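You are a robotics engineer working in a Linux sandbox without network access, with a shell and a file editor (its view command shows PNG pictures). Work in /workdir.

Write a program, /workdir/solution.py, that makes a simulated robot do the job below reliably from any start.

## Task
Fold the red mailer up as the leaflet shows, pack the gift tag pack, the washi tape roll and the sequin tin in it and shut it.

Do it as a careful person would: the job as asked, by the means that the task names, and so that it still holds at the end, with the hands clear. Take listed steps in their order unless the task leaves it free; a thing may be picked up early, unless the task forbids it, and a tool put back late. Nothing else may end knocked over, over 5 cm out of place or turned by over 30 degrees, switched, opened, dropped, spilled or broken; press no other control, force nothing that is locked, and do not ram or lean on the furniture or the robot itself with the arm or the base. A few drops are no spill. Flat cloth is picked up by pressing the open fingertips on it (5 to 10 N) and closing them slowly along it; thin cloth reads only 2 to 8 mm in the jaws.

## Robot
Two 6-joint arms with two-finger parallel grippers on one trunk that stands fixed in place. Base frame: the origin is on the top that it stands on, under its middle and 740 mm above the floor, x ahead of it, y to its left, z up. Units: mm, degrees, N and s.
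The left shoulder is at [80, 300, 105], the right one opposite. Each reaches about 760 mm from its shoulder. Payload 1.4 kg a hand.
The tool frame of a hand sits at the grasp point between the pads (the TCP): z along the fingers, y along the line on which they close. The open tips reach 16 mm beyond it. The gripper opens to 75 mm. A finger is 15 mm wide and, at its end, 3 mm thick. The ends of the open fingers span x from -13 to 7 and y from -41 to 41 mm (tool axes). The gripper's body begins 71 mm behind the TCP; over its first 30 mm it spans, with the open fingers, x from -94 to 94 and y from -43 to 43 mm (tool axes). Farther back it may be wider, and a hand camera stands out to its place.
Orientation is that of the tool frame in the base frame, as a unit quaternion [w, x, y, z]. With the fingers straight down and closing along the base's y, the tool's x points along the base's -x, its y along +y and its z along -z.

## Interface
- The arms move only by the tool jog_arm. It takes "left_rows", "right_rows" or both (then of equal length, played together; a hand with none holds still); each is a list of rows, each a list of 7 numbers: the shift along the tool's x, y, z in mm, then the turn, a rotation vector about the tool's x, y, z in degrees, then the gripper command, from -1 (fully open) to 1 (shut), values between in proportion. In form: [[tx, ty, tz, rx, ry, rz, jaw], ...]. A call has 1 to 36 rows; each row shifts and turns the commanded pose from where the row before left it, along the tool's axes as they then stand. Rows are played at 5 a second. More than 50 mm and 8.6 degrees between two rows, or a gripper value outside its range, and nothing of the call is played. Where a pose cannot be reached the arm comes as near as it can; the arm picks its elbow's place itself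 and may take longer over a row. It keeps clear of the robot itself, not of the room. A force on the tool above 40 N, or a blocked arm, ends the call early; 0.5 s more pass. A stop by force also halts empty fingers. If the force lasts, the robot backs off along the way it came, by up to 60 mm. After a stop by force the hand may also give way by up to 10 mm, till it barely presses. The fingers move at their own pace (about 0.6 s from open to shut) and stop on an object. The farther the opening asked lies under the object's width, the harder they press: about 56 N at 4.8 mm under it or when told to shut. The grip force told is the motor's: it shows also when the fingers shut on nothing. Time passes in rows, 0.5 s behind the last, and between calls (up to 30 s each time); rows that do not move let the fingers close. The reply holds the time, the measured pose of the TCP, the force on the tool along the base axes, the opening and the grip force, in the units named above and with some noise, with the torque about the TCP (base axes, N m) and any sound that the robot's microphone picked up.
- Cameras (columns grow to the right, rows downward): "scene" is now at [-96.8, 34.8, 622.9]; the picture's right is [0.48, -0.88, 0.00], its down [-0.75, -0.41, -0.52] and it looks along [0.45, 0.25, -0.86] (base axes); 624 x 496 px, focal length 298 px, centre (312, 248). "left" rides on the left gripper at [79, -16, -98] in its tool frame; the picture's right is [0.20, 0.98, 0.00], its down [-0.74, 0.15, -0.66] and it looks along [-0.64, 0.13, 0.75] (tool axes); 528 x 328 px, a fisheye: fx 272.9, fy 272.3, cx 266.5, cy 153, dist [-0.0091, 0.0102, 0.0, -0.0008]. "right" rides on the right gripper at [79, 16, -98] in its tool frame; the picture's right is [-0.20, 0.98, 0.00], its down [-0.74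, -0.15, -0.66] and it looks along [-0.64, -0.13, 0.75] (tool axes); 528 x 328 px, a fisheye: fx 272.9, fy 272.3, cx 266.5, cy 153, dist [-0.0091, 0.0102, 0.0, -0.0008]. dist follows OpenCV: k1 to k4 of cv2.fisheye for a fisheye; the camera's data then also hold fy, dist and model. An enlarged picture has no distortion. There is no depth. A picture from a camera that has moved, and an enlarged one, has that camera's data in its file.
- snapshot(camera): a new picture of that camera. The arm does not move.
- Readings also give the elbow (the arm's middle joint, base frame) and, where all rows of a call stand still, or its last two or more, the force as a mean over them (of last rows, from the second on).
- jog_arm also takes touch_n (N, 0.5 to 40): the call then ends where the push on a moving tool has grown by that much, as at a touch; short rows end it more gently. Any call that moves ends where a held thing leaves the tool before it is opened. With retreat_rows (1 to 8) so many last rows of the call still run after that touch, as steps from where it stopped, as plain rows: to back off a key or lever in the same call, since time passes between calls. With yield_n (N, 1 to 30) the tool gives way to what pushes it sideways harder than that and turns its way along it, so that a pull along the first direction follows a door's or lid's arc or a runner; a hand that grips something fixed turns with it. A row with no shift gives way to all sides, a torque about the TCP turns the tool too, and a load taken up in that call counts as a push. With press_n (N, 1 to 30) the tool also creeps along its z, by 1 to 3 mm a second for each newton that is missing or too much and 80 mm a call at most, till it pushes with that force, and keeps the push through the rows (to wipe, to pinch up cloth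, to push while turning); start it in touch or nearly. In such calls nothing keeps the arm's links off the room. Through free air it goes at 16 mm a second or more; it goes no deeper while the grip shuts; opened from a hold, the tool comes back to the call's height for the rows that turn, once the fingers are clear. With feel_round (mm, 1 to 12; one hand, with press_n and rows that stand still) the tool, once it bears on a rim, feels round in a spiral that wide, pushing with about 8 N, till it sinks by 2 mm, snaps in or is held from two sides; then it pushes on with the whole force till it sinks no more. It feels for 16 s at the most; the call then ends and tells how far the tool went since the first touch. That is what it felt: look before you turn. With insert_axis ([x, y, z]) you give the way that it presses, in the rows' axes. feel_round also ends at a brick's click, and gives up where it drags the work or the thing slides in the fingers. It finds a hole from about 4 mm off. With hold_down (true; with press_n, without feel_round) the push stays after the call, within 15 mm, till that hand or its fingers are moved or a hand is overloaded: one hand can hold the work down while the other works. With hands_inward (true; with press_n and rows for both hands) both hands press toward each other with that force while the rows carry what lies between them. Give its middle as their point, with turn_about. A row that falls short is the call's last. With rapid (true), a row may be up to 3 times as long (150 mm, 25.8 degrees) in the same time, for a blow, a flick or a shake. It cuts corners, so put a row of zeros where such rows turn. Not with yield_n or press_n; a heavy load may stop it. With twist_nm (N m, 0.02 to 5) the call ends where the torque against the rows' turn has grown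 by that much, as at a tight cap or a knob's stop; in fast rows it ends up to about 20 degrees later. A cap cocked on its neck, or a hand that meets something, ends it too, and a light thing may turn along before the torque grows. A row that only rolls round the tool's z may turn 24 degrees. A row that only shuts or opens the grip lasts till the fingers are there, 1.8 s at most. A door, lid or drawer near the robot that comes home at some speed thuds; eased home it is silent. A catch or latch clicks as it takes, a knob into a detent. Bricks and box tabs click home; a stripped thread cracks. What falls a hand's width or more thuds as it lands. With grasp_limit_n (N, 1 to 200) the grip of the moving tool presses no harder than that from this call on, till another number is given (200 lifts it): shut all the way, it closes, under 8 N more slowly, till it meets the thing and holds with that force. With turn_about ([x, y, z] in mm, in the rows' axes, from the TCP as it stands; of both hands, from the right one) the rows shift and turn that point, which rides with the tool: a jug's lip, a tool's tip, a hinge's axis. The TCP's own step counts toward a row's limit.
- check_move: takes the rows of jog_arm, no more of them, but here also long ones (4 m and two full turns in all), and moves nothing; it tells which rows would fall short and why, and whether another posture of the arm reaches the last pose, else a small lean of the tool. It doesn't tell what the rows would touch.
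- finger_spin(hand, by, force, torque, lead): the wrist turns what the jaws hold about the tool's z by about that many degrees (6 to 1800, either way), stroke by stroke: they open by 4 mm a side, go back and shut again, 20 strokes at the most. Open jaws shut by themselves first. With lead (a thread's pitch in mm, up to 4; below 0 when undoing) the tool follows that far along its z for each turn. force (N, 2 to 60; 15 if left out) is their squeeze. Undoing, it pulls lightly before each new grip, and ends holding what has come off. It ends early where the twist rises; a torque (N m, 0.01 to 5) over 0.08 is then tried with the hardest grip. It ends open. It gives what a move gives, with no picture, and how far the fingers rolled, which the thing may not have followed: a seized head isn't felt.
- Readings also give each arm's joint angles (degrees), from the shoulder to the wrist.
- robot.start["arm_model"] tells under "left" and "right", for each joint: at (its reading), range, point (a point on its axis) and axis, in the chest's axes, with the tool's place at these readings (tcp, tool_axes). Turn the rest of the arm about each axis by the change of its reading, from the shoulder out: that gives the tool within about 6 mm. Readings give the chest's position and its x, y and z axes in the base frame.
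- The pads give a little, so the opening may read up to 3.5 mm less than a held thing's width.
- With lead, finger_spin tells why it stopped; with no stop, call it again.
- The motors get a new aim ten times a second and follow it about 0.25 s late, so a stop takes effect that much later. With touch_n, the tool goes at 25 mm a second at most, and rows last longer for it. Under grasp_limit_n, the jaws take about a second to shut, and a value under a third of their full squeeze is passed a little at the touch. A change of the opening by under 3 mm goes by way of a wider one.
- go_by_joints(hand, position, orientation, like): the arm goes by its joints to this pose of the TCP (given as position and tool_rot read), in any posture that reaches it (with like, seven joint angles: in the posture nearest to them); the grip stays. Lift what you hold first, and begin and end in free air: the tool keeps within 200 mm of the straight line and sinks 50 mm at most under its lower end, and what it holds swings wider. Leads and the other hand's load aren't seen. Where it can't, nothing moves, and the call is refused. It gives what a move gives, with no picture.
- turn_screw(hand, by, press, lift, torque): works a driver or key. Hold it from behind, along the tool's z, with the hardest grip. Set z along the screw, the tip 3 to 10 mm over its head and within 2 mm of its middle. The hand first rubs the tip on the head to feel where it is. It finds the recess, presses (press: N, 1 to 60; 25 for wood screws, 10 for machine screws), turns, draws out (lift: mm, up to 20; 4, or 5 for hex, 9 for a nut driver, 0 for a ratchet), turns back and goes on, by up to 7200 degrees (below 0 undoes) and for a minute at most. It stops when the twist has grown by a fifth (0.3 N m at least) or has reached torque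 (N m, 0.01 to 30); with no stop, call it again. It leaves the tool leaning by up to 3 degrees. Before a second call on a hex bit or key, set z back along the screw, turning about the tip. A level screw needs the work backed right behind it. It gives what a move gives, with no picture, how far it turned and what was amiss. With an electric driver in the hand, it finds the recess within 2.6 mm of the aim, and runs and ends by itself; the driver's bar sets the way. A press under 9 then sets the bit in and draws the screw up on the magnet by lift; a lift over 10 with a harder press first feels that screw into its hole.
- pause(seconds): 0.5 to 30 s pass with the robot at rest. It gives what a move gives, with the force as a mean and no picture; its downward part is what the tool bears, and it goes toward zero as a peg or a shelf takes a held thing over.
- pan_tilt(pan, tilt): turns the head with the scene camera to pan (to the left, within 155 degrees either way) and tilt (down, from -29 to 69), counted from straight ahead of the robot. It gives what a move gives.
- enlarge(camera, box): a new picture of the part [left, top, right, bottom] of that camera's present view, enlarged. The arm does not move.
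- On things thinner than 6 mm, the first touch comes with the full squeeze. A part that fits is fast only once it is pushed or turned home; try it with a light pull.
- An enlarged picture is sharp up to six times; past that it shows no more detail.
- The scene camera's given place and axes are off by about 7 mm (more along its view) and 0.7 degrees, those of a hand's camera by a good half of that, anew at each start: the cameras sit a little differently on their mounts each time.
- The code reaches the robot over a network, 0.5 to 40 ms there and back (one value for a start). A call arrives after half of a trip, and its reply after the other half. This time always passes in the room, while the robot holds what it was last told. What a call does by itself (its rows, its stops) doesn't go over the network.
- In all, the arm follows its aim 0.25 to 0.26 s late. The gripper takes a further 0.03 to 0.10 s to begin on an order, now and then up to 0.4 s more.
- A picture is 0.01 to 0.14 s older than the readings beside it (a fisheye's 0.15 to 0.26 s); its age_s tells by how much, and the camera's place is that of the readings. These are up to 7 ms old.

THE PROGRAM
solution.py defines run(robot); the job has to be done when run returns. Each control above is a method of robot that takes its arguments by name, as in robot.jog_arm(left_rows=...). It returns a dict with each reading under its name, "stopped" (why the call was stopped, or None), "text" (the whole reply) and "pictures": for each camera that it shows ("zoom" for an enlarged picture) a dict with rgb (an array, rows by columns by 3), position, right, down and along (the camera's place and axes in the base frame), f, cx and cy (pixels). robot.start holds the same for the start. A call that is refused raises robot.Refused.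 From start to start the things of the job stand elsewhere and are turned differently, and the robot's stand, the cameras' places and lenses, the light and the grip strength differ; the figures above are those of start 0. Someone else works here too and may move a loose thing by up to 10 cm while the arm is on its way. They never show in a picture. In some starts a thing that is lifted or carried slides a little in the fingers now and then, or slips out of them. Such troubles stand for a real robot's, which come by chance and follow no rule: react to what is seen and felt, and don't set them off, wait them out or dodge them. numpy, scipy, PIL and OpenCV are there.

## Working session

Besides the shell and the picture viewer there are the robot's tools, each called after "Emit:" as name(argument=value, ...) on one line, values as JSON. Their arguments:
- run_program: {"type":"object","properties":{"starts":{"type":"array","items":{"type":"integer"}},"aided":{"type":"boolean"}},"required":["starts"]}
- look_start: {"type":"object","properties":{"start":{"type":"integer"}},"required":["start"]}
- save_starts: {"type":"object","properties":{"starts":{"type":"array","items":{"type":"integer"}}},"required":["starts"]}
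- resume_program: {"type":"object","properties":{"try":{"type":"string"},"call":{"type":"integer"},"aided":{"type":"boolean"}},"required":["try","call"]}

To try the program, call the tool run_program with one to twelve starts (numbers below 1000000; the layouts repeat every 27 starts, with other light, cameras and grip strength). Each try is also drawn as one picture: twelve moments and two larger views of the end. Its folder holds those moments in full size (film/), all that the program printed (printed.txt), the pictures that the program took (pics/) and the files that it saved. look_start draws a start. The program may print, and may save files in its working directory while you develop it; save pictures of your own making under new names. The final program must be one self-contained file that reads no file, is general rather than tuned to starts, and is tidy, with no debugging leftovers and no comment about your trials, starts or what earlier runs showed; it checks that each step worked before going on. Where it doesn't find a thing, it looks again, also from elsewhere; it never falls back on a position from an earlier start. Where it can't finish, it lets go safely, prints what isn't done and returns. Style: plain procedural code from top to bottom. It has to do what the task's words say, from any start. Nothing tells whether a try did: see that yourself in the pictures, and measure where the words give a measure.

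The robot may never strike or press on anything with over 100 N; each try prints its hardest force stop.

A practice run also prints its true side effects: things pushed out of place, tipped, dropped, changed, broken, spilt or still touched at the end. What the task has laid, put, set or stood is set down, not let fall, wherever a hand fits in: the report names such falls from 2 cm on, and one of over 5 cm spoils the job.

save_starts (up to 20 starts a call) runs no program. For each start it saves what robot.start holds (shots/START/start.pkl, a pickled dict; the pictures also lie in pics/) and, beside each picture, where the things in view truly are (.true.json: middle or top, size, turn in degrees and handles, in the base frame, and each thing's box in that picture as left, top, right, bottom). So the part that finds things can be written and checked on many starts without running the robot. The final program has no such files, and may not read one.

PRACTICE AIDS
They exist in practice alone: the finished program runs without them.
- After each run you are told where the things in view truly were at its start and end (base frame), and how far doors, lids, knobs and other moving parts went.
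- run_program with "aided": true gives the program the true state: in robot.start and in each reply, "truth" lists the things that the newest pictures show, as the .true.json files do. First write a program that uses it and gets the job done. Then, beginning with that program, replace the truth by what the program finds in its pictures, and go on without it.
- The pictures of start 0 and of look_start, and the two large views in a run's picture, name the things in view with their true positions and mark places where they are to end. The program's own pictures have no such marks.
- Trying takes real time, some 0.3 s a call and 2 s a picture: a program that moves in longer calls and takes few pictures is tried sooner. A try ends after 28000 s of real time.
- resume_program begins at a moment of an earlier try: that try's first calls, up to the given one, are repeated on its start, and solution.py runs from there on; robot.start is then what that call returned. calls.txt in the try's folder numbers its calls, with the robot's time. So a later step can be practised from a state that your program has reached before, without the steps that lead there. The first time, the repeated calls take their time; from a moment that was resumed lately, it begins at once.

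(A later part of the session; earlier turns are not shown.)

```bash
cd /workdir; sed -n 380,770p my/ops.py
```

```text
    swing(hand, *home(hand))


def pin_floor(box, hand):
    ey = axes(box)[1]
    p = inside(box, 10 * SIDE[hand], -15, 3)
    R = tool(hand, p, lean(ey, 43), ey)
    reach(hand, p + 12 * UP, R, 1, 80)
    press(hand, p, R, 18, 4 * ey)
    st(hand, 'hold'); expect(0, 'hold')


def over_crease(box, hand, r, angle):
    return on({**box, 'back': angle}, 'back', 15 * SIDE[hand], 61.5 + r, 0)


def facing_crease(box, hand, tilt):
    ey = axes(box)[1]
    return frame(lean(-ey, tilt), tool(hand, over_crease(box, hand, 260, 5), lean(-ey, 55), UP)[:, 0])


def lift_lid(box, hand):
    pad = pad_of(facing_crease(box, hand, 55), UP, 40)
    below = lambda r, z, tilt: pose_at(hand, over_crease(box, hand, r, 0) + z * UP, facing_crease(box, hand, tilt), None, pad)
    swing(hand, *below(258, 40, 58), jaw=jaw_for(40))
    level = np.clip(58 * np.sin(np.radians(box['tuck'])) - 4, 9, 16)
    move(hand, [below(258, level, 60)])
    settle(hand, tries=1)
    st(hand, 'level', pad)
    move(hand, [below(222, level + 2, 62)], step=8)
    st(hand, 'under', pad); expect(0, 'under', lid=8)

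    def at(back, lid, tuck):
        p = on({**box, 'back': back, 'lid': lid, 'tuck': tuck}, 'tuck', 15 * SIDE[hand], 280)
        return pose_at(hand, p, facing_crease(box, hand, 90 - back - lid - tuck))

    move(hand, [at(4, 8, 14)], step=12)
    grip(hand, 1, 3)
    st(hand, 'pinched'); expect(0, 'pinched', back=5, lid=15, tuck=6)
    for back, lid, tuck in [(25, 12, 0), (50, 10, -5), (75, 8, -22)]:
        move(hand, [at(back - short, lid, tuck) for short in (14, 7, 0)], step=20)
        st(hand, 'arc'); expect(0, 'arc', back=back, lid=lid, tuck=tuck)
    move(hand, [at(60, 10, -12), at(48, 10, -5), at(35, 10, 0)], step=20)
    grip(hand, jaw_for(30), 2)
    back_off(hand, 45)
    st(hand, 'off'); expect(0, 'off', back=38, lid=8, tuck=0)


def crease_back(box, hand):
    def at(r, angle, tilt, aside=0, newtons=0):
        R = turn(UP, SIDE[hand] * aside) @ facing_crease(box, hand, tilt)
        return pose_at(hand, over_crease(box, hand, r, angle), R, newtons * fold({**box, 'back': angle})['back'][0][:, 2])

    move(hand, [at(280, 20, 62, 5), at(265, 12, 66, 10), at(215, 13, 70, 15)], step=25, jaw=1)
    st(hand, 'low'); expect(0, 'low', back=25, lid=0)
    move(hand, [at(205, 35, 78, 20), at(195, 54, 80, 20)], step=20)
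    st(hand, 'lifted'); expect(0, 'lifted', back=54)
    move(hand, [at(140, 54, 80, 20), at(90, 52, 76, 18), at(54, 50, 70, 12)], step=15)
    st(hand, 'down'); expect(0, 'down', back=52)
    for angle, tilt, newtons in [(70, 64, 5), (90, 60, 5), (115, 55, 6), (135, 48, 7), (147, 42, 9), (159, 37, 14)]:
        move(hand, [at(48, angle, tilt, 0, newtons)], step=8)
        st(hand, 'over'); expect(0, 'over', back=angle, lid=5)
    wait(8); st(hand, 'dwell')
    move(hand, [at(52, 115, 52), at(55, 85, 58), at(75, 55, 60), at(140, 30, 55)], step=15)
    st(hand, 'free'); expect(0, 'free', back=80)


def inside(box, x, y, z):
    return on(box, 'floor', x, y, z)


def finger_room(p, R, other):
    at, yaw = S['seen'][other]
    fingers = np.array([p + side * R[:, 1] + along * unit(R[:, 0] * [-1, -1, 0]) for side in (40, -40) for along in (-20, -6, 8)])
    offset = abs((fingers - at) @ turn(UP, yaw or 0))[:, :2]
    return np.linalg.norm(offset, axis=1).min() - 25 if yaw is None else np.linalg.norm(np.maximum(offset - [40, 25], 0), axis=1).min()


def grasp_for(hand, p, yaw, tilt):
    out, mailer = unit((p - BASE[hand]) * [1, 1, 0]), rim_points(S['box'])
    ways = [turn(UP, a) @ out for a in range(-90, 91, 15)] if yaw is None else [turn(UP, yaw + a)[:, 0] for a in (0, 180)]

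    def merit(R):
        P = pose_at(hand, p, R)[0]
        gaps = [finger_room(p, R, other) - 8 for other in S['seen'] if yaw is None]
        for Q in (P, P - 85 * R[:, 2]):
            gaps += [room(hand, Q, R), (cdist(Q + HULL[hand] @ R.T, mailer).min() - 25) / 3]
        return min(6, *gaps) + 2 * R[:, 2] @ out

    return max((frame(lean(d, t), -d) for d in ways for t in (tilt, tilt - 10, tilt - 20)), key=merit)


def swing_wide(hand, P, R, jaw):
    mailer, (P0, R0), out = rim_points(S['box']), S['cmd'][hand], np.array([0, 70. * SIDE[hand], 20])
    paths = [joint_path(hand, P, R)]
    for via in [(P0 + out, R0), (P + out, R), home(hand)]:
        paths.append(joint_path(hand, *via) + joint_path(hand, P, R, via))
    gap = lambda path: min(min(cdist(p + HULL[hand] @ Q.T, mailer).min(), 35 + min(0, ik(hand, p, Q)[1])) for p, Q in path[:-1] or path)
    play({hand: max(paths, key=lambda path: gap(path) - len(path) / 10)}, {hand: jaw})


def hover(hand, name, p, yaw, tilt):
    for _ in range(4):
        R = grasp_for(hand, p, yaw, tilt)
        swing_wide(hand, *pose_at(hand, p - 85 * R[:, 2], R), -1)
        wait(0.5)
        view, before = snap(hand), p
        S['seen'].update(items_around(view, p, {**S['seen'], name: (p, yaw)}))
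        keep('hover', hand, view, name=name)
        if name not in S['seen']:
            break
        p, yaw = S['seen'].pop(name)
        R = grasp_for(hand, p, yaw, tilt)
        if np.linalg.norm(p - before) < 15 and R[:, 0] @ S['cmd'][hand][1][:, 0] > 0.9:
            return p, R, yaw
    raise Setback(f'the {name} is not under the hand')


def holding(hand):
    width = S['last'][hand + '_width']
    if not 38 < width < 58 and not DRY:
        raise Setback('nothing in the fingers')
    return width


def pick(hand, p, R):
    move(hand, [pose_at(hand, p + 22 * UP, R)])
    settle(hand, tries=1)
    move(hand, [pose_at(hand, p - 4 * UP, R)], step=7)
    say('down', tip_of(hand), force(hand))
    if tip_of(hand)[2] > p[2] + 11:
        raise Setback('a finger came down on something')
    move(hand, [pose_at(hand, np.r_[p[:2], tip_of(hand)[2] + 3], R)])
    grip(hand, 1, 5, grasp_limit_n=20)
    say('gripped', tip_of(hand), S['last'][hand + '_width'])
    holding(hand)
    S['load', hand] = True
    move(hand, [pose_at(hand, p + 32 * UP, R)], step=15)


def placing(box, hand, x, y, z, tilt):
    ey = axes(box)[1]
    return pose_at(hand, inside(box, -SIDE[hand] * x, y, z), frame(lean(ey, tilt), -ey))


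def place(box, hand, x, y, tilt):
    at = lambda x, y, z, more=0: placing(box, hand, x, y, z, tilt + more)
    over = min(y, 0) - 25
    swing_wide(hand, *at(190, over, 42), 1)
    holding(hand); expect(0, 'beside')
    move(hand, [at(175, over, 95), at(x, over, 95)])
    expect(0, 'above')
    move(hand, [at(x, y - 5, 75, 4)])
    settle(hand, tries=1)
    holding(hand); expect(0, 'above')
    move(hand, [at(x, y, 28)], step=15)
    settle(hand, tries=1); st(hand, 'low')
    move(hand, [at(x, y, 15)], step=6)
    y, tilt = y + 15, tilt + 5
    move(hand, [at(x, y, 15), at(x, y, 5), at(x, y, 5)], step=4)
    st(hand, 'down')
    del S['load', hand]
    grip(hand, jaw_for(S['last'][hand + '_width'] + 11 if S['last'][hand + '_width'] > 38 else 60), grasp_limit_n=200)
    expect(0, 'open')
    move(hand, [at(x, y, 30), at(x, y - 3, 52)], step=10)


def set_aside(box, hand, name):
    spots = [inside(box, -SIDE[hand] * x, y, 3) for x, y in [(215, 20), (160, 20), (165, -60)]]
    p = max(spots, key=lambda p: min([110, 70 + obstacle_gap(p[None]), *(np.linalg.norm(p - at) for at, _ in S['seen'].values())]))
    R = placing(box, hand, 0, 0, 0, 27)[1]
    swing(hand, *pose_at(hand, p + 40 * UP, R))
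    holding(hand)
    move(hand, [pose_at(hand, p - 2 * UP, R)], step=7)
    del S['load', hand]
    grip(hand, -1, grasp_limit_n=200)
    move(hand, [pose_at(hand, p + 50 * UP, R)])
    S['seen'][name] = p, None


def nudge(box, hand, y, tilt):
    at = lambda x, z: placing(box, hand, x, y, z, tilt)
    move(hand, [at(-20, 50)], step=10, jaw=1)
    settle(hand, tries=1)
    move(hand, [at(-20, 15)], step=8)
    st(hand, 'before'); expect(0, 'before')
    move(hand, [at(19, 15)], step=6)
    settle(hand, tries=1)
    st(hand, 'nudged'); expect(0, 'nudged')
    move(hand, [at(8, 16), at(8, 52)], step=10)


def withdraw(box, hand):
    P, R = S['cmd'][hand]
    ex, ey = axes(box)
    P = P + 25 * UP - 8 * ey
    out = P + 25 * UP - (20 + max(0, (P - inside(box, 0, 0, 0)) @ ey)) * ey
    move(hand, [(P, R), (out, R), (out - SIDE[hand] * 190 * ex, R)])


def hold_box(box, hand, goal):
    ex, ey = axes(box)
    m = -SIDE[hand]
    p = inside(box, 45 * m, -63, 42)
    R = tool(hand, p, lean(-m * ex, 32), ey)
    swing(hand, *pose_at(hand, inside(box, 220 * m, -85, 105), R), jaw=jaw_for(50))
    move(hand, [pose_at(hand, inside(box, 80 * m, -68, 100), R)])
    move(hand, [pose_at(hand, p, R)], step=15)
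    settle(hand, tries=1)
    grip(hand, 1, grasp_limit_n=200)
    S['held', hand] = p, R
    bring(box, hand, goal)


def bring(box, hand, goal):
    p, R = inside(goal, -45 * SIDE[hand], -63, 42), turn(UP, goal['yaw'] - box['yaw']) @ S['held', hand][1]
    move(hand, [pose_at(hand, p + 2 * UP, R)], step=15)
    settle(hand, tries=1)
    move(hand, [pose_at(hand, p, R, -8 * UP)] * 2, step=10)
    S['held', hand] = p, R
    st(hand, 'held'); expect(0, 'held', **goal)


def wing_spot(box, hand, angle, r, off=0):
    m = -SIDE[hand]
    return on({**box, ('wing', m): angle}, ('wing', m), m * (87 + r), 192, -off)


def bend_wings(box):
    ex = axes(box)[0]
    now = {h: box.get(('wing', -SIDE[h]), 0) for h in BASE}

    def at(hand, angle, r=30):
        R = turn(UP, SIDE[hand] * angle) @ frame(lean(SIDE[hand] * ex, 55), -UP)
        return pose_at(hand, wing_spot(box, hand, angle, r, -1.5), R)

    play({h: joint_path(h, *at(h, now[h], 100)) for h in BASE}, dict.fromkeys(BASE, jaw_for(56)))
    both(lambda h: at(h, now[h]), step=20)
    settle_both()
    st('left', 'astride'); expect(0, 'astride')
    both(*[S['cmd'].get] * 4, jaw=1, grasp_limit_n=25)
    st('left', 'pinched'); st('right', '')
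    for goal in (dict(left=122, right=35), dict(left=56, right=122), dict(left=58, right=58)):
        both(*[lambda h, t=t: at(h, now[h] + t * (goal[h] - now[h])) for t in np.linspace(0, 1, 11)[1:]], step=15)
        now = goal
        st('left', 'bent'); st('right', ''); expect(0, 'bent', wing_m=now['left'], wing_p=now['right'])
    both(*[S['cmd'].get] * 2, jaw=jaw_for(40), grasp_limit_n=200)
    both(lambda h: at(h, now[h], 85), lambda h: at(h, 20, 125))
    st('left', 'free'); expect(0, 'free')


def crease_wings(box):
    ex, ey = axes(box)
    R = {h: frame(lean(SIDE[h] * ex, 72), -UP) for h in BASE}
    start = {h: box.get(('wing', -SIDE[h]), 0) for h in BASE}

    def at(hand, angle, r, gap, newtons=0, off=0):
        return pose_at(hand, wing_spot(box, hand, angle, r) - off * SIDE[hand] * ex, R[hand], newtons * SIDE[hand] * ex, pad_of(R[hand], ey, gap))

    tips = lambda tag, gap: [st(h, tag, pad_of(R[h], ey, gap)) for h in BASE]
    play({h: joint_path(h, *at(h, start[h], 38, 62, 0, 45)) for h in BASE}, dict.fromkeys(BASE, jaw_for(62)))
    both(lambda h: at(h, start[h], 38, 62, 0, 16), step=15)
    settle_both()
    tips('by', 62); expect(0, 'by')
    for angles in [(75, 90), (100, 112)]:
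        both(*[lambda h, a=a: at(h, a, 38, 62, 3) for a in angles], step=6)
        tips('pushed', 62); expect(0, 'pushed', wing_m=angles[-1], wing_p=angles[-1])
    for angle, gap in [(130, 42), (146, 30), (162, 18)]:
        both(*[lambda h: at(h, angle, 41, gap, 3)] * 3, step=6, jaw=jaw_for(gap), grasp_limit_n=14)
        tips('over', gap); expect(0, 'over', wing_m=angle, wing_p=angle)
    wait(4); tips('4s', gap)
    for angle, r, gap in [(150, 40, 24), (136, 38, 31), (118, 34, 35)]:
        both(*[lambda h: at(h, angle, r, gap)] * 2, step=6, jaw=jaw_for(gap), grasp_limit_n=200)
        tips('easing', gap)
    both(lambda h: at(h, 90, 30, gap), lambda h: at(h, 90, 30, gap, 0, 14), step=5)
    tips('eased', gap)
    both(lambda h: at(h, 90, 30, gap, 0, 70), step=20)
    tips('free', gap); expect(0, 'free', wing_m=92, wing_p=92)


def fold_tuck(box, hand):
    m = -SIDE[hand]
    ex, ey = axes(box)
    p = on(box, 'tuck', 55 * m, 278)
    R = frame(lean(-m * ex, 66), -UP)

    def at(lid, tuck, F=None):
        shape = {**box, 'lid': lid, 'tuck': tuck}
        return pose_at(hand, on(shape, 'tuck', 55 * m, 278), turn(ex, box['back'] + lid + tuck - 90) @ R, F)

    reach(hand, p, R, jaw_for(60), 60)
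    move(hand, [pose_at(hand, p, R)], step=15)
    settle(hand, tries=1)
    grip(hand, 1)
    st(hand, 'pinched'); expect(0, 'pinched')
    for group in [[(-4, 15), (-8, 30), (-12, 50)], [(-16, 70), (-20, 90), (-22, 104)]]:
        move(hand, [at(*a) for a in group], step=10)
        st(hand, 'tuck'); expect(0, 'tuck', lid=group[-1][0], tuck=group[-1][1])
    wait(5); st(hand, '5s')
    move(hand, [at(-12, 80), at(0, 52)], step=12)
    grip(hand, jaw_for(40)); back_off(hand, 60)
    st(hand, 'free'); expect(0, 'free', lid=0, tuck=50)


def pointing(way, azimuth, tilt, roll):
    d = turn(UP, azimuth) @ way
    return frame(lean(d, tilt), turn(lean(d, tilt), roll) @ -d)


def back_stop(box, hand):
    ex, ey = axes(box)
    m = -SIDE[hand]
    R = pointing(-m * ex, 35 * m, 63, 50 * m)
    at = lambda x, y, z, F=None: pose_at(hand, inside(box, m * x, y, z), R, F)
    swing(hand, *at(115, 105, 55), jaw=1)
    expect(0, 'beside')
    move(hand, [at(46, 84, 38)])
    settle(hand, tries=1)
    move(hand, [at(46, 63 + 38 * np.cos(np.radians(box['back'])), 38)], step=6)
    st(hand, 'behind'); expect(0, 'behind')


def shut(box, hand):
    s = SIDE[hand]
    ex, ey = axes(box)
    leant = lambda tilt, aside: turn(ex, tilt) @ frame(lean(s * ex, aside), -s * ex)

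    x, y, _ = inside(box, 0, 38 * np.cos(np.radians(box['back'])), 0)
    square = {**box, 'x': x, 'y': y, 'back': 90}

    def astride(lid, tuck, tilt, aside, widest):
        shape, R = {**(box if lid < 8 else square), 'lid': lid, 'tuck': tuck}, leant(tilt, aside)
        p, n = on(shape, 'tuck', 40 * s, 283 if lid < 30 else 287 if tuck < 100 else 284, -2), fold(shape)['lid'][0][:, 2]
        gap = min(widest, (on(shape, 'lid', 0, 200, 0) - p) @ n / (turn(ex, tilt) @ ey @ n))
        return pose_at(hand, p, R, fold(shape)['tuck'][0][:, 2], pad_of(R, ey, widest if tuck < 100 else gap)), widest if tuck < 100 else gap

    def on_lid(lid, tilt, gap, newtons, off=0):
        R = leant(tilt, 10)
        return pose_at(hand, on({**square, 'lid': lid}, 'lid', 35 * s, 208, -off), R, -newtons * UP, pad_of(R, -ey, gap))

    ajar = box.get('lid', 0)
    (P, R), gap = astride(ajar, box['tuck'], 12, np.clip(42 - 0.4 * ajar, 24, 42), 60)
    swing(hand, P + 25 * UP - 125 * s * ex, R, jaw=jaw_for(gap))
    move(hand, [(P + 25 * UP, R), (P + 12 * UP, R)])
    settle(hand, tries=1)
    st(hand, 'over'); expect(0, 'over')
    for lid, tuck, *hold in [(10, 66, 10, 38, 60), (24, 70, 8, 32, 60), (38, 72, 10, 26, 60), (38, 95, 10, 24, 52), (38, 122, 10, 22, 60),
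                             (50, 124, 21, 14, 60), (61, 124, 30, 10, 60)]:
        if lid < min(ajar, 38):
            continue
        pose, gap = astride(max(lid, ajar), tuck, *hold)
        move(hand, [pose, pose], step=5, jaw=jaw_for(gap))
        if lid in (24, 50):
            settle(hand, tries=1)
        st(hand, 'lower', pad_of(pose[1], ey, gap)); expect(0, 'lower', back=90, lid=max(lid, ajar), tuck=tuck)
        if tuck == 72 and measured(hand)[0][2] > pose[0][2] + 14:
            raise Setback('the finger missed the tuck flap')
    for lid, tilt, gap in [(70, 30, 40), (74, 12, 43), (79, 0, 57), (84, -4, 72)]:
        move(hand, [on_lid(lid, tilt, gap, 3)] * 2, step=5, jaw=jaw_for(gap))
        st(hand, 'enter', pad_of(R, -ey, gap)); expect(0, 'enter', lid=lid, tuck=98)
    move(hand, [on_lid(91, -4, gap, 10)], step=5)
    st(hand, 'shut', pad_of(R, -ey, gap)); expect(0, 'shut', lid=90, tuck=90)
    wait(2)
    move(hand, [on_lid(90, -4, gap, 0), on_lid(90, 0, gap, 0, 35)], step=10)
    st(hand, 'off')


def press_home(box, hand):
    ex, ey = axes(box)
    R = turn(ex, 35) @ frame(lean(SIDE[hand] * ex, 10), -SIDE[hand] * ex)
    at = lambda y, z, F=None: pose_at(hand, inside(box, 40 * SIDE[hand], y, z), R, F)
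    swing(hand, *at(-92, 105), jaw=1)
    move(hand, [at(-92, 48)], step=20)
    settle(hand, tries=1)
    move(hand, [at(-65, 48)], step=6)
    stop = S['cmd'][OTHER[hand]]
    play({hand: [at(-63, 48, n * ey) for n in (2, 4, 6, 6)], OTHER[hand]: [pose_at(OTHER[hand], *stop, -n * ey, 0 * TIP) for n in (1, 2, 4, 4)]})
    st(hand, 'squared'); expect(0, 'squared')
    play({hand: dense(S['cmd'][hand], [at(-68, 48), at(-88, 48), at(-88, 95)], 15), OTHER[hand]: [stop]})
    press(hand, inside(box, 30 * SIDE[hand], -40, 70), R, 10)
    st(hand, 'pressed'); expect(0, 'pressed')
    unpress(hand, 55)
```

```bash
cd /workdir; cat my/vis.py; cat my/dbg.py
```

```text
MOUNT = {'left': (np.array([78.55, -16.3, -97.7]), rotation([-34.38, -27.93, 74.68])),
         'right': (np.array([78.55, 16.3, -97.7]), rotation([-29.52, -36.23, 96.78]))}
VIEWPOINTS = [(230, -40, 80, -50, 0, -90), (190, 10, 90, -80, 50, -120), (200, 160, 110, -90, 60, -120), (220, 150, 100, -110, 60, -110),
              (230, 210, 130, -80, 30, 30), (220, 80, 90, -20, 40, 120), (190, 40, 70, -60, 0, 110)]


def outline_table():
    polygons = [outline[:, :2].astype('f4') for *_, outline in PANELS.values()]
    rows, fences = [], np.zeros((len(polygons), 8, 3))
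    for i, V in enumerate(polygons):
        for j, (a, b) in enumerate(zip(V, np.roll(V, -1, 0))):
            length = np.linalg.norm(b - a)
            n = np.array([(b - a)[1], (a - b)[0]]) / length
            n *= np.sign(n @ (a - V.mean(0)))
            fences[i, j] = *n, -n @ a
            for t in np.arange(4, length - 3, 5):
                p = a + (b - a) * t / length
                cut = all(cv2.pointPolygonTest(W, tuple(map(float, p + n)), False) < 0 for W in polygons)
                rows.append([i, *p, 1.5, *n, 0, cut])
    rows = np.array(rows)
    return rows[:, 0].astype(int), rows[:, 1:4], rows[:, 4:7], rows[:, 7] > 0, fences


OWNER, RIM, OUTWARD, CUT, FENCES = outline_table()


def mounted(hand, P, R, error):
    return P + R @ (MOUNT[hand][0] + error[12:15]), R @ rotation(error[15:]) @ MOUNT[hand][1]


def shifted(picture, error):
    R = np.column_stack([picture[k] for k in ('right', 'down', 'along')])
    return picture['position'] + R @ error[:3], R @ rotation(error[3:])


def project(view, points, pose=None):
    t, R = pose or view['pose']
    d = (np.atleast_2d(points) - t) @ R
    if 'dist' in view:
        r = np.hypot(d[:, 0], d[:, 1]) + 1e-9
        angle = np.minimum(np.arctan2(r, d[:, 2]), 1.6)
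        scale = angle * np.polyval([*view['dist'][::-1], 1], angle ** 2) / r
    else:
        scale = 1 / np.maximum(d[:, 2], 30)
    return d[:, :2] * scale[:, None] * [view['f'], view.get('fy', view['f'])] + [view['cx'], view['cy']]


def arm_cover(view, hands):
    limbs = [([0, 0, 0], [0, 0, 10], 52), ([0, 0, 0], [-110, 0, 330], 24)]
    for hand in hands:
        P, R = measured(hand)
        (base, shoulder, elbow, wrist, W, _), joint_axes = chain(hand, ik(hand, P, R)[0])[2:]
        half, upper = S['last'][hand + '_width'] / 2, unit(elbow - shoulder)
        limbs += [(base, shoulder, 52), (shoulder, elbow, 55), (elbow, elbow + 70 * upper, 66), (elbow + 45 * upper, wrist, 54),
                  (wrist, W, 58), (W, W + 80 * R[:, 2], 48), (W, W + 70 * joint_axes[4], 45)]
        parts = [([-65, 0, -82], [-20, 0, -82], 55), ([-20, 0, -118], MOUNT[hand][0], 14), (MOUNT[hand][0], MOUNT[hand][0], 32)]
        parts += [([x, s * (half + 14), -62], [0, s * half, 10], 16) for s in (1, -1) for x in (-85, -60, -35, -5)]
        limbs += [(P + R @ a, P + R @ b, radius) for a, b, radius in parts]
    cover = np.zeros(view['rgb'].shape[:2], 'u1')
    for a, b, radius in limbs:
        points = np.linspace(a, b, 10)
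        for (u, v), depth in zip(np.clip(project(view, points), -9999, 9999), np.linalg.norm(points - view['pose'][0], axis=1)):
            cv2.circle(cover, (int(u), int(v)), int(1.1 * radius * view['f'] / depth), 1, -1)
    return cover > 0


def prepare(picture, camera):
    view = dict(picture)
    rgb = view['rgb'].astype('f4')
    view['redness'] = (rgb[..., 0] - np.maximum(rgb[..., 1], rgb[..., 2])) / (rgb[..., 0] + rgb[..., 1] + 10)
    if camera in BASE:
        view['q'] = sagged(camera, ik(camera, *reading(camera))[0])
        view['pose'] = mounted(camera, *measured(camera), S['error'][camera])
        hidden = (cv2.blur(rgb[..., 0], (3, 3)) < 85) | arm_cover(view, [OTHER[camera]])
    else:
        view['pose'] = shifted(picture, S['error']['scene'])
        hidden = arm_cover(view, BASE)
    red = cv2.blur(view['redness'], (3, 3)) > 0.27
    view['hidden'] = hidden & ~red
    view['vote'] = np.where(red, 1, np.where(hidden, 0, -1)).astype('f4')
    return view


def snap(camera):
    return prepare(S['robot'].snapshot(camera=camera)['pictures'][camera], camera)


def head(pan, tilt):
    note(S['robot'].pan_tilt(pan=float(pan), tilt=float(tilt)))
    S['scene'] = snap('scene')
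    return S['scene']


def close_up(points, margin):
    H, W = S['scene']['rgb'].shape[:2]
    uv = project(S['scene'], points)
    half = min(max(np.ptp(uv[:, 0]) / 2 + margin, (np.ptp(uv[:, 1]) / 2 + margin) * W / H), W / 2 - 1) * np.array([1, H / W])
    middle = np.clip((uv.min(0) + uv.max(0)) / 2, half, [W, H] - half)
    reply = S['robot'].enlarge(camera='scene', box=[int(v) for v in (*(middle - half), *(middle + half))])
    return prepare(reply['pictures']['zoom'], 'scene')


def frames(box):
    return [np.array(part) for part in zip(*fold(box).values())]


def rim_points(box, local=RIM, owner=OWNER):
    R, t = frames(box)
    return np.einsum('nij,nj->ni', R[owner], local) + t[owner]


def first_hit(box, eye, points):
    R, t = frames(box)
    origin = np.einsum('pj,pji->pi', eye - t, R)
    rays = (points - eye) @ R
    k = (1.5 - origin[:, None, 2]) / (rays[..., 2] + 1e-9)
    hit = origin[:, None, :] + k[..., None] * rays
    hit[..., 2] = 1
    return np.where((hit @ FENCES.transpose(0, 2, 1) <= 0).all(2) & (k > 0), k, np.inf)


def visible_rim(view, box):
    R, t = frames(box)
    eye = view['pose'][0]
    sight = eye - rim_points(box)
    distance = np.linalg.norm(sight, axis=1)
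    sight = np.einsum('nj,nji->ni', sight / distance[:, None], R[OWNER])
    local = RIM + 1.5 * np.sign(sight[:, 2:]) * UP
    P, beyond, ahead = (rim_points(box, local + d) for d in (0, OUTWARD, np.cross(UP, OUTWARD)))
    uv = project(view, P)
    along = project(view, ahead) - uv
    normal = along[:, ::-1] * [1, -1] / (np.linalg.norm(along, axis=1)[:, None] + 1e-9)
    normal *= np.sign(((project(view, beyond) - uv) * normal).sum(1))[:, None]
    aside = normal @ view['pose'][1][:, :2].T
    hits = first_hit(box, eye, P)
    hits[OWNER, np.arange(len(P))] = np.inf
    in_front = (hits.min(0) - 1) * distance > -1
    clear = np.isinf(first_hit(box, eye, P + 3 * aside).min(0)) & np.isinf(first_hit(box, eye, P + 8 * aside).min(0))
    cut_shows = CUT & ((sight * OUTWARD).sum(1) > 0.45) & (box.get('back', 0) > 45)
    framed = (uv > 4).all(1) & (uv < np.array(view['rgb'].shape[1::-1]) - 5).all(1)
    keep = in_front & framed & (clear | cut_shows) & (abs(sight[:, 2]) > 0.08)
    return local[keep], OWNER[keep], uv[keep], normal[keep]


def edge_profile(view, uv, normal, reach):
    steps = np.arange(-reach - 2, reach + 2.1, 0.5)
    along = normal[:, ::-1] * [1, -1]
    sample = lambda image, q: map_coordinates(image, [q[..., 1], q[..., 0]], order=1, cval=np.nan, output='f4')
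    q = uv[:, None] + steps[:, None] * normal[:, None]
    redness = sum(sample(view['redness'], q + d * along[:, None]) for d in (-2, 0, 2)) / 3
    hidden = sample(view['hidden'].astype('f4'), q + 1.5 * normal[:, None])[:, 4:-4] != 0
    drop = np.nan_to_num(np.minimum(redness[:, 1:-7], 0.6) - redness[:, 7:-1]) * (redness[:, :-8] > 0.28)
    return steps[4:-4], np.where(hidden, 0, np.maximum(drop, 0)), hidden


def match_edges(view, box, reach):
    local, owner, uv, normal = visible_rim(view, box)
    steps, drop, hidden = edge_profile(view, uv, normal, reach)
    best = np.argmax(np.minimum(drop, 0.3) + 0.2 * drop - 0.003 * abs(steps), 1)
    found = drop[np.arange(len(best)), best] > 0.14
    weight = drop ** 3 * (abs(steps - steps[best, None]) <= 2) + 1e-12
    offset = weight @ steps / weight.sum(1)
    return dict(local=local[found], owner=owner[found], at=(uv + offset[:, None] * normal)[found], normal=normal[found],
                offset=offset[found], expected=(~hidden[:, len(steps) // 2]).sum())


def edge_errors(view, match, box, pose=None):
    return ((project(view, rim_points(box, match['local'], match['owner']), pose) - match['at']) * match['normal']).sum(1)


def locate_blank(view):
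    cell, corner = 6, np.array([-260, -760])
    X, Y = np.meshgrid(np.arange(180) * cell + corner[0], np.arange(254) * cell + corner[1])
    uv = project(view, np.stack([X, Y, 0 * X + 3], -1).reshape(-1, 3)).reshape(*X.shape, 2).astype('f4')
    votes = cv2.remap(view['vote'], uv, None, cv2.INTER_LINEAR)
    results = []
    for yaw in range(0, 360, 4):
        shape = np.zeros((109, 109), 'u1')
        for *_, outline in PANELS.values():
            cv2.fillConvexPoly(shape, np.round(16 * ((outline @ turn(UP, yaw).T)[:, :2] / cell + 54)).astype('i4'), 1, shift=4)
        pattern = 1.5 * shape - 0.5 * cv2.dilate(shape, np.ones((7, 7)))
        _, score, _, (i, j) = cv2.minMaxLoc(cv2.matchTemplate(votes, pattern.astype('f4'), cv2.TM_CCORR))
        results.append((score / shape.sum(), corner[0] + (i + 54) * cell, corner[1] + (j + 54) * cell, yaw))
    score, x, y, yaw = max(results)
    return score, dict(x=float(x), y=float(y), yaw=float(yaw))


def fit_edges(view, box, spread, reaches):
    keys = list(spread)
    prior, scale = np.array([box.get(k, 0.) for k in keys]), np.array(list(spread.values()), float)
    for reach in reaches:
        match = match_edges(view, box, reach)

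        def errors(values):
            e = edge_errors(view, match, {**box, **dict(zip(keys, values))})
            return np.r_[e / (1 + (6 * e / reach) ** 2) ** 0.3, 3 * (values - prior) / scale]

        box = {**box, **dict(zip(keys, np.clip(least_squares(errors, [box.get(k, 0.) for k in keys], ftol=1e-3).x, prior - 4 * scale, prior + 4 * scale)))}
    match = match_edges(view, box, 3)
    return box, 2 * (abs(match['offset']) < 2).sum() - match['expected']


def silhouettes(view, boxes, shrink):
    H, W = view['vote'].shape
    corners = [np.einsum('nij,kj->nki', R, PANELS[name][3]) + t[:, None] for name, (R, t) in fold(boxes).items()]
    corners = [np.round(16 * (project(view, c.reshape(-1, 3)) + 0.5) / shrink - 8).astype('i4').reshape(len(c), -1, 2) for c in corners]
    for polygons in zip(*corners):
        mask = np.zeros((H // shrink, W // shrink), 'u1')
        for polygon in polygons:
            cv2.fillConvexPoly(mask, polygon, 1, shift=4)
        yield mask


def fit_region(view, prior, spread, count=60, rounds=24):
    keys, random = list(spread), np.random.default_rng(0)
    centre, scale = np.array([prior.get(k, 0.) for k in keys]), np.array(list(spread.values()), float)
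    votes = cv2.resize(view['vote'], None, fx=0.5, fy=0.5, interpolation=cv2.INTER_AREA)
    per_square_mm = (view['f'] / 2 / np.linalg.norm(view['pose'][0] - [prior['x'], prior['y'], 40])) ** 2
    mean, covariance = np.zeros(len(keys)), 1.5 * np.eye(len(keys))
    for _ in range(rounds):
        z = np.clip(random.multivariate_normal(mean, covariance, count), -5, 5)
        masks = silhouettes(view, {**prior, **dict(zip(keys, (centre + z * scale).T))}, 2)
        score = np.array([votes[mask > 0].sum() for mask in masks]) / per_square_mm - 40 * np.log1p(z ** 2).sum(1)
        best = z[np.argsort(-score)[:count // 5]]
        mean, covariance = best.mean(0), 0.55 * covariance + 0.45 * (best - mean).T @ (best - mean) / len(best)
    return np.sort(score)[-count // 5:].mean(), {**prior, **dict(zip(keys, centre + mean * scale))}


def best_fit(view, priors, spread):
    fits = []
    for prior in priors:
        overlap, box = fit_region(view, prior, spread)
        box, edges = fit_edges(view, box, spread, (6, 4, 3))
        fits.append((overlap + 25 * edges + 300 * (prior is priors[0]), box))
    return max(fits, key=lambda fit: fit[0])[1]


def misfit(view, box):
    mask = next(silhouettes(view, {**box, **{k: np.array([box[k]]) for k in ('x', 'y', 'yaw')}}, 1))
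    inward, outward = (cv2.distanceTransform(m, cv2.DIST_L2, 3) for m in (mask, 1 - mask))
    mm = view['f'] / np.linalg.norm(view['pose'][0] - [box['x'], box['y'], 40])
    missing, extra = (view['vote'] < 0) & (inward > 3 * mm) & (inward < 14 * mm), (view['vote'] > 0) & (outward > 3 * mm) & (outward < 14 * mm)
    return sum(cv2.morphologyEx(part.astype('u1'), cv2.MORPH_OPEN, np.ones((int(4 * mm),) * 2)).sum() for part in (missing, extra)) / mm ** 2


def fit_camera(view, box):
    t, R = view['pose']
    moved = lambda x: (t + x[:3], rotation(x[3:]) @ R)
    x = np.zeros(6)
    for reach in (36, 24, 14, 8, 4, 3):
        match = match_edges({**view, 'pose': moved(x)}, box, reach)
        errors = lambda x: np.r_[edge_errors(view, match, box, moved(x)), x[:3] / (8 if reach > 20 else 40), x[3:] / 6]
        x = least_squares(errors, x, loss='cauchy', f_scale=max(0.7, reach / 6), ftol=1e-3).x
    good = abs(edge_errors(view, match, box, moved(x))) < 1.2
    return {k: match[k][good] for k in ('local', 'owner', 'at', 'normal')} if good.sum() > max(30, 0.55 * match['expected']) else None


FINGER_ENDS = np.array([[5, -39, 15.5], [5, 39, 15.5]])


def finger_ends(hand, views):
    image = np.percentile([view['rgb'][..., 0] for view in views], 60, axis=0).astype('f4')
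    ends = []
    for u, v in project(views[0], FINGER_ENDS, MOUNT[hand]).astype(int) - [35, 32]:
        patch = cv2.resize(image[v:v + 80, u:u + 70], None, fx=4, fy=4, interpolation=cv2.INTER_CUBIC)
        dark = patch < (np.percentile(patch, 5) + np.median(patch[:60])) / 2
        _, labels, stats, _ = cv2.connectedComponentsWithStats(dark.astype('u1'))
        rows, columns = np.nonzero(labels == 1 + np.argmax(stats[1:, 4]))
        ends.append([u + columns[rows < rows.min() + 10].mean() / 4 - 0.4, v + rows.min() / 4 - 0.5])
    return np.array(ends)


def solve_errors(box, scene, pictures):
    scene_match = fit_camera(scene, box)
    matches = {hand: [(view, m) for view in views for m in [fit_camera(view, box)] if m] for hand, views in pictures.items()}
    if scene_match is None or min(map(len, matches.values())) < 4:
        return None
    ends = {hand: finger_ends(hand, views) for hand, views in pictures.items()}
    split = lambda x: ({**box, 'x': x[0], 'y': x[1], 'yaw': x[2]}, dict(scene=x[3:9], left=x[9:27], right=x[27:]))
    weighed = lambda e: e / np.sqrt(len(e) / 20)

    def errors(x):
        trial, error = split(x)
        parts = [2 * weighed(edge_errors(scene, scene_match, trial, shifted(scene, error['scene']))), error['scene'] / [7, 7, 12, 0.7, 0.7, 0.7]]
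        for hand in BASE:
            e = error[hand]
            parts += [weighed(edge_errors(view, m, trial, mounted(hand, *corrected(hand, view['q'], e), e))) for view, m in matches[hand]]
            parts += [(e - USUAL_ERROR) / ERROR_SPREAD, 1.5 * (project(pictures[hand][0], FINGER_ENDS, mounted(hand, np.zeros(3), np.eye(3), e)) - ends[hand]).ravel()]
        return np.concatenate(parts)

    result = least_squares(errors, np.r_[box['x'], box['y'], box['yaw'], np.zeros(6), USUAL_ERROR, USUAL_ERROR], loss='soft_l1', f_scale=2, ftol=1e-4)
    say('calibrated', [len(m) for m in matches.values()], round(result.cost))
    return split(result.x)


def top_face(name, yaw, cell):
    grid = np.arange(-48 // cell, 48 // cell + 1) * cell
    x, y, _ = np.moveaxis(np.dstack([*np.meshgrid(grid, grid), np.zeros((len(grid),) * 2)]) @ turn(UP, yaw), 2, 0)
    r = np.hypot(x, y)
    layers = {'gift tag pack': [((abs(x) < 39) & (abs(y) < 24), (190, 145, 95)), ((abs(x - 26) < 8) & (abs(y + 3) < 10), (155, 118, 82)),
                                ((x > -32) & (x < 13.5) & (abs(y) < 14) & (abs(y) < 22 - 1.3 * x + 0.1), (235, 230, 210)),
                                ((y > -9) & (abs(x + 14) < 3.6 - 0.32 * y), (85, 120, 70))],
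              'washi tape roll': [(r < 22.5, (205, 105, 125)), (r < 16.5, (190, 165, 160)), (r < 14.5, (75, 75, 65))],
              'sequin tin': [(r < 24.5, (175, 172, 165)), (r < 21, (60, 85, 160)), (r < 10, (95, 115, 170))]}[name]
    face = np.zeros((*r.shape, 3), 'f4')
    for region, colour in layers:
        face[region] = colour
    return face, layers[0][0].astype('f4')


def tints(rgb):
    r, g, b = np.moveaxis(np.log(rgb.astype('f4') + 12), 2, 0)
    return np.dstack([(r + g + b) / 3, 1.5 * (r - g), 1.5 * (b - g)])


def match_item(view, name, low, high, cell, yaws, top):
    X, Y = np.meshgrid(*(np.arange(a - 48, b + 49, cell) for a, b in zip(low, high)))
    uv = project(view, np.stack([X, Y, 0 * X + top], -1).reshape(-1, 3)).reshape(*X.shape, 2).astype('f4')
    image = tints(cv2.remap(view['rgb'], uv, None, cv2.INTER_LINEAR))
    channels, energy = cv2.split(image), (image ** 2).sum(2)
    results = []
    for yaw in yaws:
        face, mask = top_face(name, yaw, cell)
        face, weight = tints(face), mask / mask.sum()
        usual = np.tensordot(weight, face, 2)
        pattern = (face - usual) * weight[..., None]
        contrast = (pattern * (face - usual)).sum()
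        mean = np.dstack([cv2.matchTemplate(c, weight, cv2.TM_CCORR) for c in channels])
        spread = np.maximum(cv2.matchTemplate(energy, weight, cv2.TM_CCORR) - (mean ** 2).sum(2), 0.3 * contrast)
        score = cv2.matchTemplate(image, pattern, cv2.TM_CCORR) / np.sqrt(spread * contrast) - 0.4 * ((mean - usual)[..., 1:] ** 2).sum(2)
        _, best, _, (i, j) = cv2.minMaxLoc(score)
        results.append((best, low[0] + i * cell, low[1] + j * cell, yaw))
    return max(results)


def locate_item(view, name, low, high, top=22):
    oblong = name == 'gift tag pack'
    score, x, y, yaw = match_item(view, name, low, high, 3, range(0, 360 if oblong else 1, 12), top)
    score, x, y, yaw = match_item(view, name, (x - 6, y - 6), (x + 6, y + 6), 1, yaw + np.arange(-8, 9, 2) * oblong, top)
    return score, np.array([x, y, top - 13.]), yaw if oblong else None


def on_board(view, p):
    ring = project(view, [p + 48 * turn(UP, a)[:, 0] for a in range(0, 360, 15)])
    return (map_coordinates(tints(view['rgb'])[..., 1], ring.T[::-1]) < -0.2).mean() > 0.25


def items_around(view, p, expected):
    found = {}
    for name in S['to pack']:
        score, at, yaw = locate_item(view, name, p[:2] - 130, p[:2] + 130)
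        if name in expected and score < 0.7:
            near = locate_item(view, name, expected[name][0][:2] - 6, expected[name][0][:2] + 6)
            score, at, yaw = max((score, at, yaw), (near[0] + 0.13, *near[1:]), key=lambda match: match[0])
        if score > 0.5 and not on_board(view, at):
            at, yaw = locate_item(view, name, at[:2] - 21, at[:2] + 21, 16)[1:]
        say('HOVER', name, '%.2f' % score, at, yaw, true_item(name))
        if score > 0.5:
            found[name] = at, yaw
    return found


def sampled(view, image, points):
    u, v = project(view, points.reshape(-1, 3)).T
    return map_coordinates(image, [v, u], order=0).reshape(points.shape[:-1])


def locate_leaflet(view):
    red = np.where(view['rgb'][..., 0] < 60, 0, cv2.blur(tints(view['rgb'])[..., 1], (3, 3)))
    drawing, margin = [(-20, -10), (20, -10), (0, 12)], [(-66, -25), (66, -25), (-55, 30), (55, 30), (-35, -43), (35, -43)]
    cells = np.array([[(u + du, v + dv) for du, dv in drawing + margin] for u in (-137, 0, 137) for v in (52, 138, 226)])
    sheet = np.dstack([cells[..., 0], 6 + 0.47 * cells[..., 1], 0.88 * cells[..., 1]])
    places, yaws = np.mgrid[200:650:8, -450:451:8, 0:1].reshape(3, -1).T, np.arange(-170, -9, 4)
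    samples = (sampled(view, red, places[:, None, None] + sheet @ turn(UP, yaw).T) for yaw in yaws)
    score = np.array([np.clip((seen[..., :3].min(2) - seen[..., 3:].max(2)) / 0.25, 0, 1).mean(1) for seen in samples])
    weight = score ** 8 / (score ** 8).sum()
    say('leaflet', round(score.max(), 2), weight.sum(0) @ places, round(weight.sum(1) @ yaws))
    return (weight.sum(0) @ places, turn(UP, weight.sum(1) @ yaws)) if score.max() > 0.45 else None


def locate_board(view):
    grid = np.moveaxis(np.mgrid[-200:700:4, -750:750:4, 6:7][..., 0], 0, 2)
    green = sampled(view, (tints(view['rgb'])[..., 1] < -0.35) & ~view['hidden'], grid).astype('u1')
    _, labels, stats, _ = cv2.connectedComponentsWithStats(cv2.morphologyEx(green, cv2.MORPH_CLOSE, np.ones((5, 5))))
    if stats[1:, 4].max(initial=0) < 200:
        return None
    (x, y), size, yaw = cv2.minAreaRect(grid[labels == 1 + stats[1:, 4].argmax()][:, :2].astype('f4'))
    return np.array([x, y, 0]), turn(UP, yaw), np.array(size) / 2


import copy, pickle
np.set_printoptions(precision=1, suppress=True, linewidth=200)
STATE=None; DRY=False
KNOWN = {}; LOG = []; VIEWS = []; LINES = []
NAMES = {'front wall': 'front', 'back wall': 'back', 'lid': 'lid', 'tuck flap': 'tuck'}
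for _s, _n in ((1, 'right '), (-1, 'left ')):
    for _a, _b in (('front ear', 'front ear'), ('back ear', 'back ear'), ('lid wing', 'wing'), ('outer wall', 'outer'), ('wall top', 'top'), ('inner wall', 'inner')):
        NAMES[_n + _a] = (_b, _s)
def learn(r):
    for t in r.get('truth') or []: KNOWN[t['name']] = t
def mine(p):
    a, b, d = S.get('gauge', (np.zeros(3), np.zeros(3), 0))
    return b + turn(UP, d) @ (np.array(p, float) - a)
def set_gauge(box):
    if 'red mailer' not in KNOWN: return
    m = KNOWN['red mailer']
    S['gauge'] = np.r_[m['centre'][:2], 0], np.array([box['x'], box['y'], 0]), ((box['yaw'] - m['yaw'] + 180) % 360 - 180) * 0.6
def tb():
    if 'red mailer' not in KNOWN: return S['box']
    m = KNOWN['red mailer']; c = mine(m['centre'])
    box = dict(x=c[0], y=c[1], yaw=(m['yaw'] + S.get('gauge', [0] * 3)[2] + 30) % 360 - 30)
    for n, k in NAMES.items():
        if 'red mailer ' + n in KNOWN: box[k] = KNOWN['red mailer ' + n]['now'] * (1 if isinstance(k, str) else 1)
    return box
def short(k): return k[0].upper() if isinstance(k, str) else ''.join(w[0] for w in k[0].split()) + '+-'[k[1] < 0]
def show(b): return f"({b['x']:.0f},{b['y']:.0f},{b['yaw']:.0f}) " + ' '.join(f'{short(k)}{v:.0f}' for k, v in b.items() if k in PANELS and abs(v) > 2.5 and (isinstance(k, str) or k[0] == 'wing' or not 65 < b.get(('inner', k[1]), 0)))
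def ts():
    m = KNOWN.get('red mailer')
    return show(tb()) + (f" tilt{m['tilt']:.0f}" if m and m['tilt'] > 1 else '')
def say(*a): LINES.append(' '.join(map(str, a)))
def state(): return copy.deepcopy({k: v for k, v in S.items() if k not in ('robot', 'last', 'scene', 'strict')})
def mark(tag):
    if LOG and tag: LOG[-1].setdefault('tags', []).append(tag); LOG[-1]['S'] = state(); LOG[-1]['known'] = dict(KNOWN)
def st(hand, tag='', tip=TIP):
    b = tb(); B = turn(UP, b['yaw'])
    i = lambda v: ','.join('%.0f' % a for a in v)
    mark(tag)
    say(tag, hand[0], i(B.T @ (tip_of(hand, tip) - [b['x'], b['y'], 0])), 'F', i(B.T @ force(hand)), 'w%.0f' % S['last'][hand + '_width'], ts())
class Spy:
    def __init__(s, robot): s.robot = robot; s.start = robot.start; s.Refused = robot.Refused
    def __getattr__(s, name):
        def call(**k):
            r = getattr(s.robot, name)(**k); learn(r)
            if 'left_position' in r: LOG.append(dict(clock=r.get('clock', 0), known=dict(KNOWN), r={k: v for k, v in r.items() if k not in ('pictures', 'text', 'truth')}))
            if r.get('stopped') or [k for k in r if 'reach' in k]: say('STOP', r.get('stopped'), [r[k] for k in r if 'reach' in k])
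            if r.get('heard'): say('HEARD', r['heard'])
            return r
        return call
def keep(tag, camera, view, **more):
    if not DRY: VIEWS.append(dict(tag=tag, camera=camera, picture={k: v for k, v in view.items() if k not in ('redness', 'hidden', 'vote', 'pose', 'q')}, last={k: v for k, v in S['last'].items() if k not in ('pictures', 'text', 'truth')},
                 error=dict(S['error']), truth=tb() if KNOWN else None, tilt=KNOWN.get('red mailer', {}).get('tilt'), items={n: (mine(k['centre']), k.get('yaw')) for n, k in KNOWN.items() if 'mailer' not in n}, **more))
def dump():
    pickle.dump(LOG, open('log.pkl', 'wb')); pickle.dump(VIEWS, open('views.pkl', 'wb')); open('lines.txt', 'w').write('\n'.join(LINES) + '\n')
def expect(*a, **k): pass
def true_item(n): return (mine(KNOWN[n]['centre']), KNOWN[n].get('yaw'), KNOWN[n].get('tilt')) if n in KNOWN else ''
def item_log(n):
    if n in KNOWN: say('ITEM', n, turn(UP, -tb()['yaw']) @ (mine(KNOWN[n]['centre']) - inside(tb(), 0, 0, 0)), KNOWN[n].get('tilt'))
def looked(view, box, bad, wide, camera='scene'):
    import sys
    tag = sys._getframe(2).f_code.co_name
    keep(tag, camera, view, est=dict(box)); tag += '*' * (camera != 'scene'); mark('L:' + tag); t = tb()
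    err = {k: (box.get(k, 0) - t.get(k, 0) + 180) % 360 - 180 for k in {*box, *t}}
    say('LOOK', tag, show(box), 'mis%.0f' % bad, 'WIDE' * wide, '| err', *['%s%+.0f' % (k if k in ('x', 'y', 'yaw') else short(k), e) for k, e in err.items() if abs(e) > (2.5 if k in ('x', 'y', 'yaw') else 5 if isinstance(k, str) else 12)])
_begin = begin
def begin(robot):
    global STATE
    if not DRY and robot.start['clock'] < 1: STATE = None
    _begin(Spy(robot))
    if STATE: S.update(STATE[0]); KNOWN.update(STATE[1])
    learn(robot.start)
    if STATE: S['scene'] = snap('scene'); S.setdefault('seen', {}); S.setdefault('to pack', list(ITEMS))
    if STATE and 'seen' not in STATE[0]: S['box'] = tb(); S['turner'] = S.get('W')
def VARIANT(): return int(abs(S['robot'].start['left_position'][2]) * 10) % 4
```

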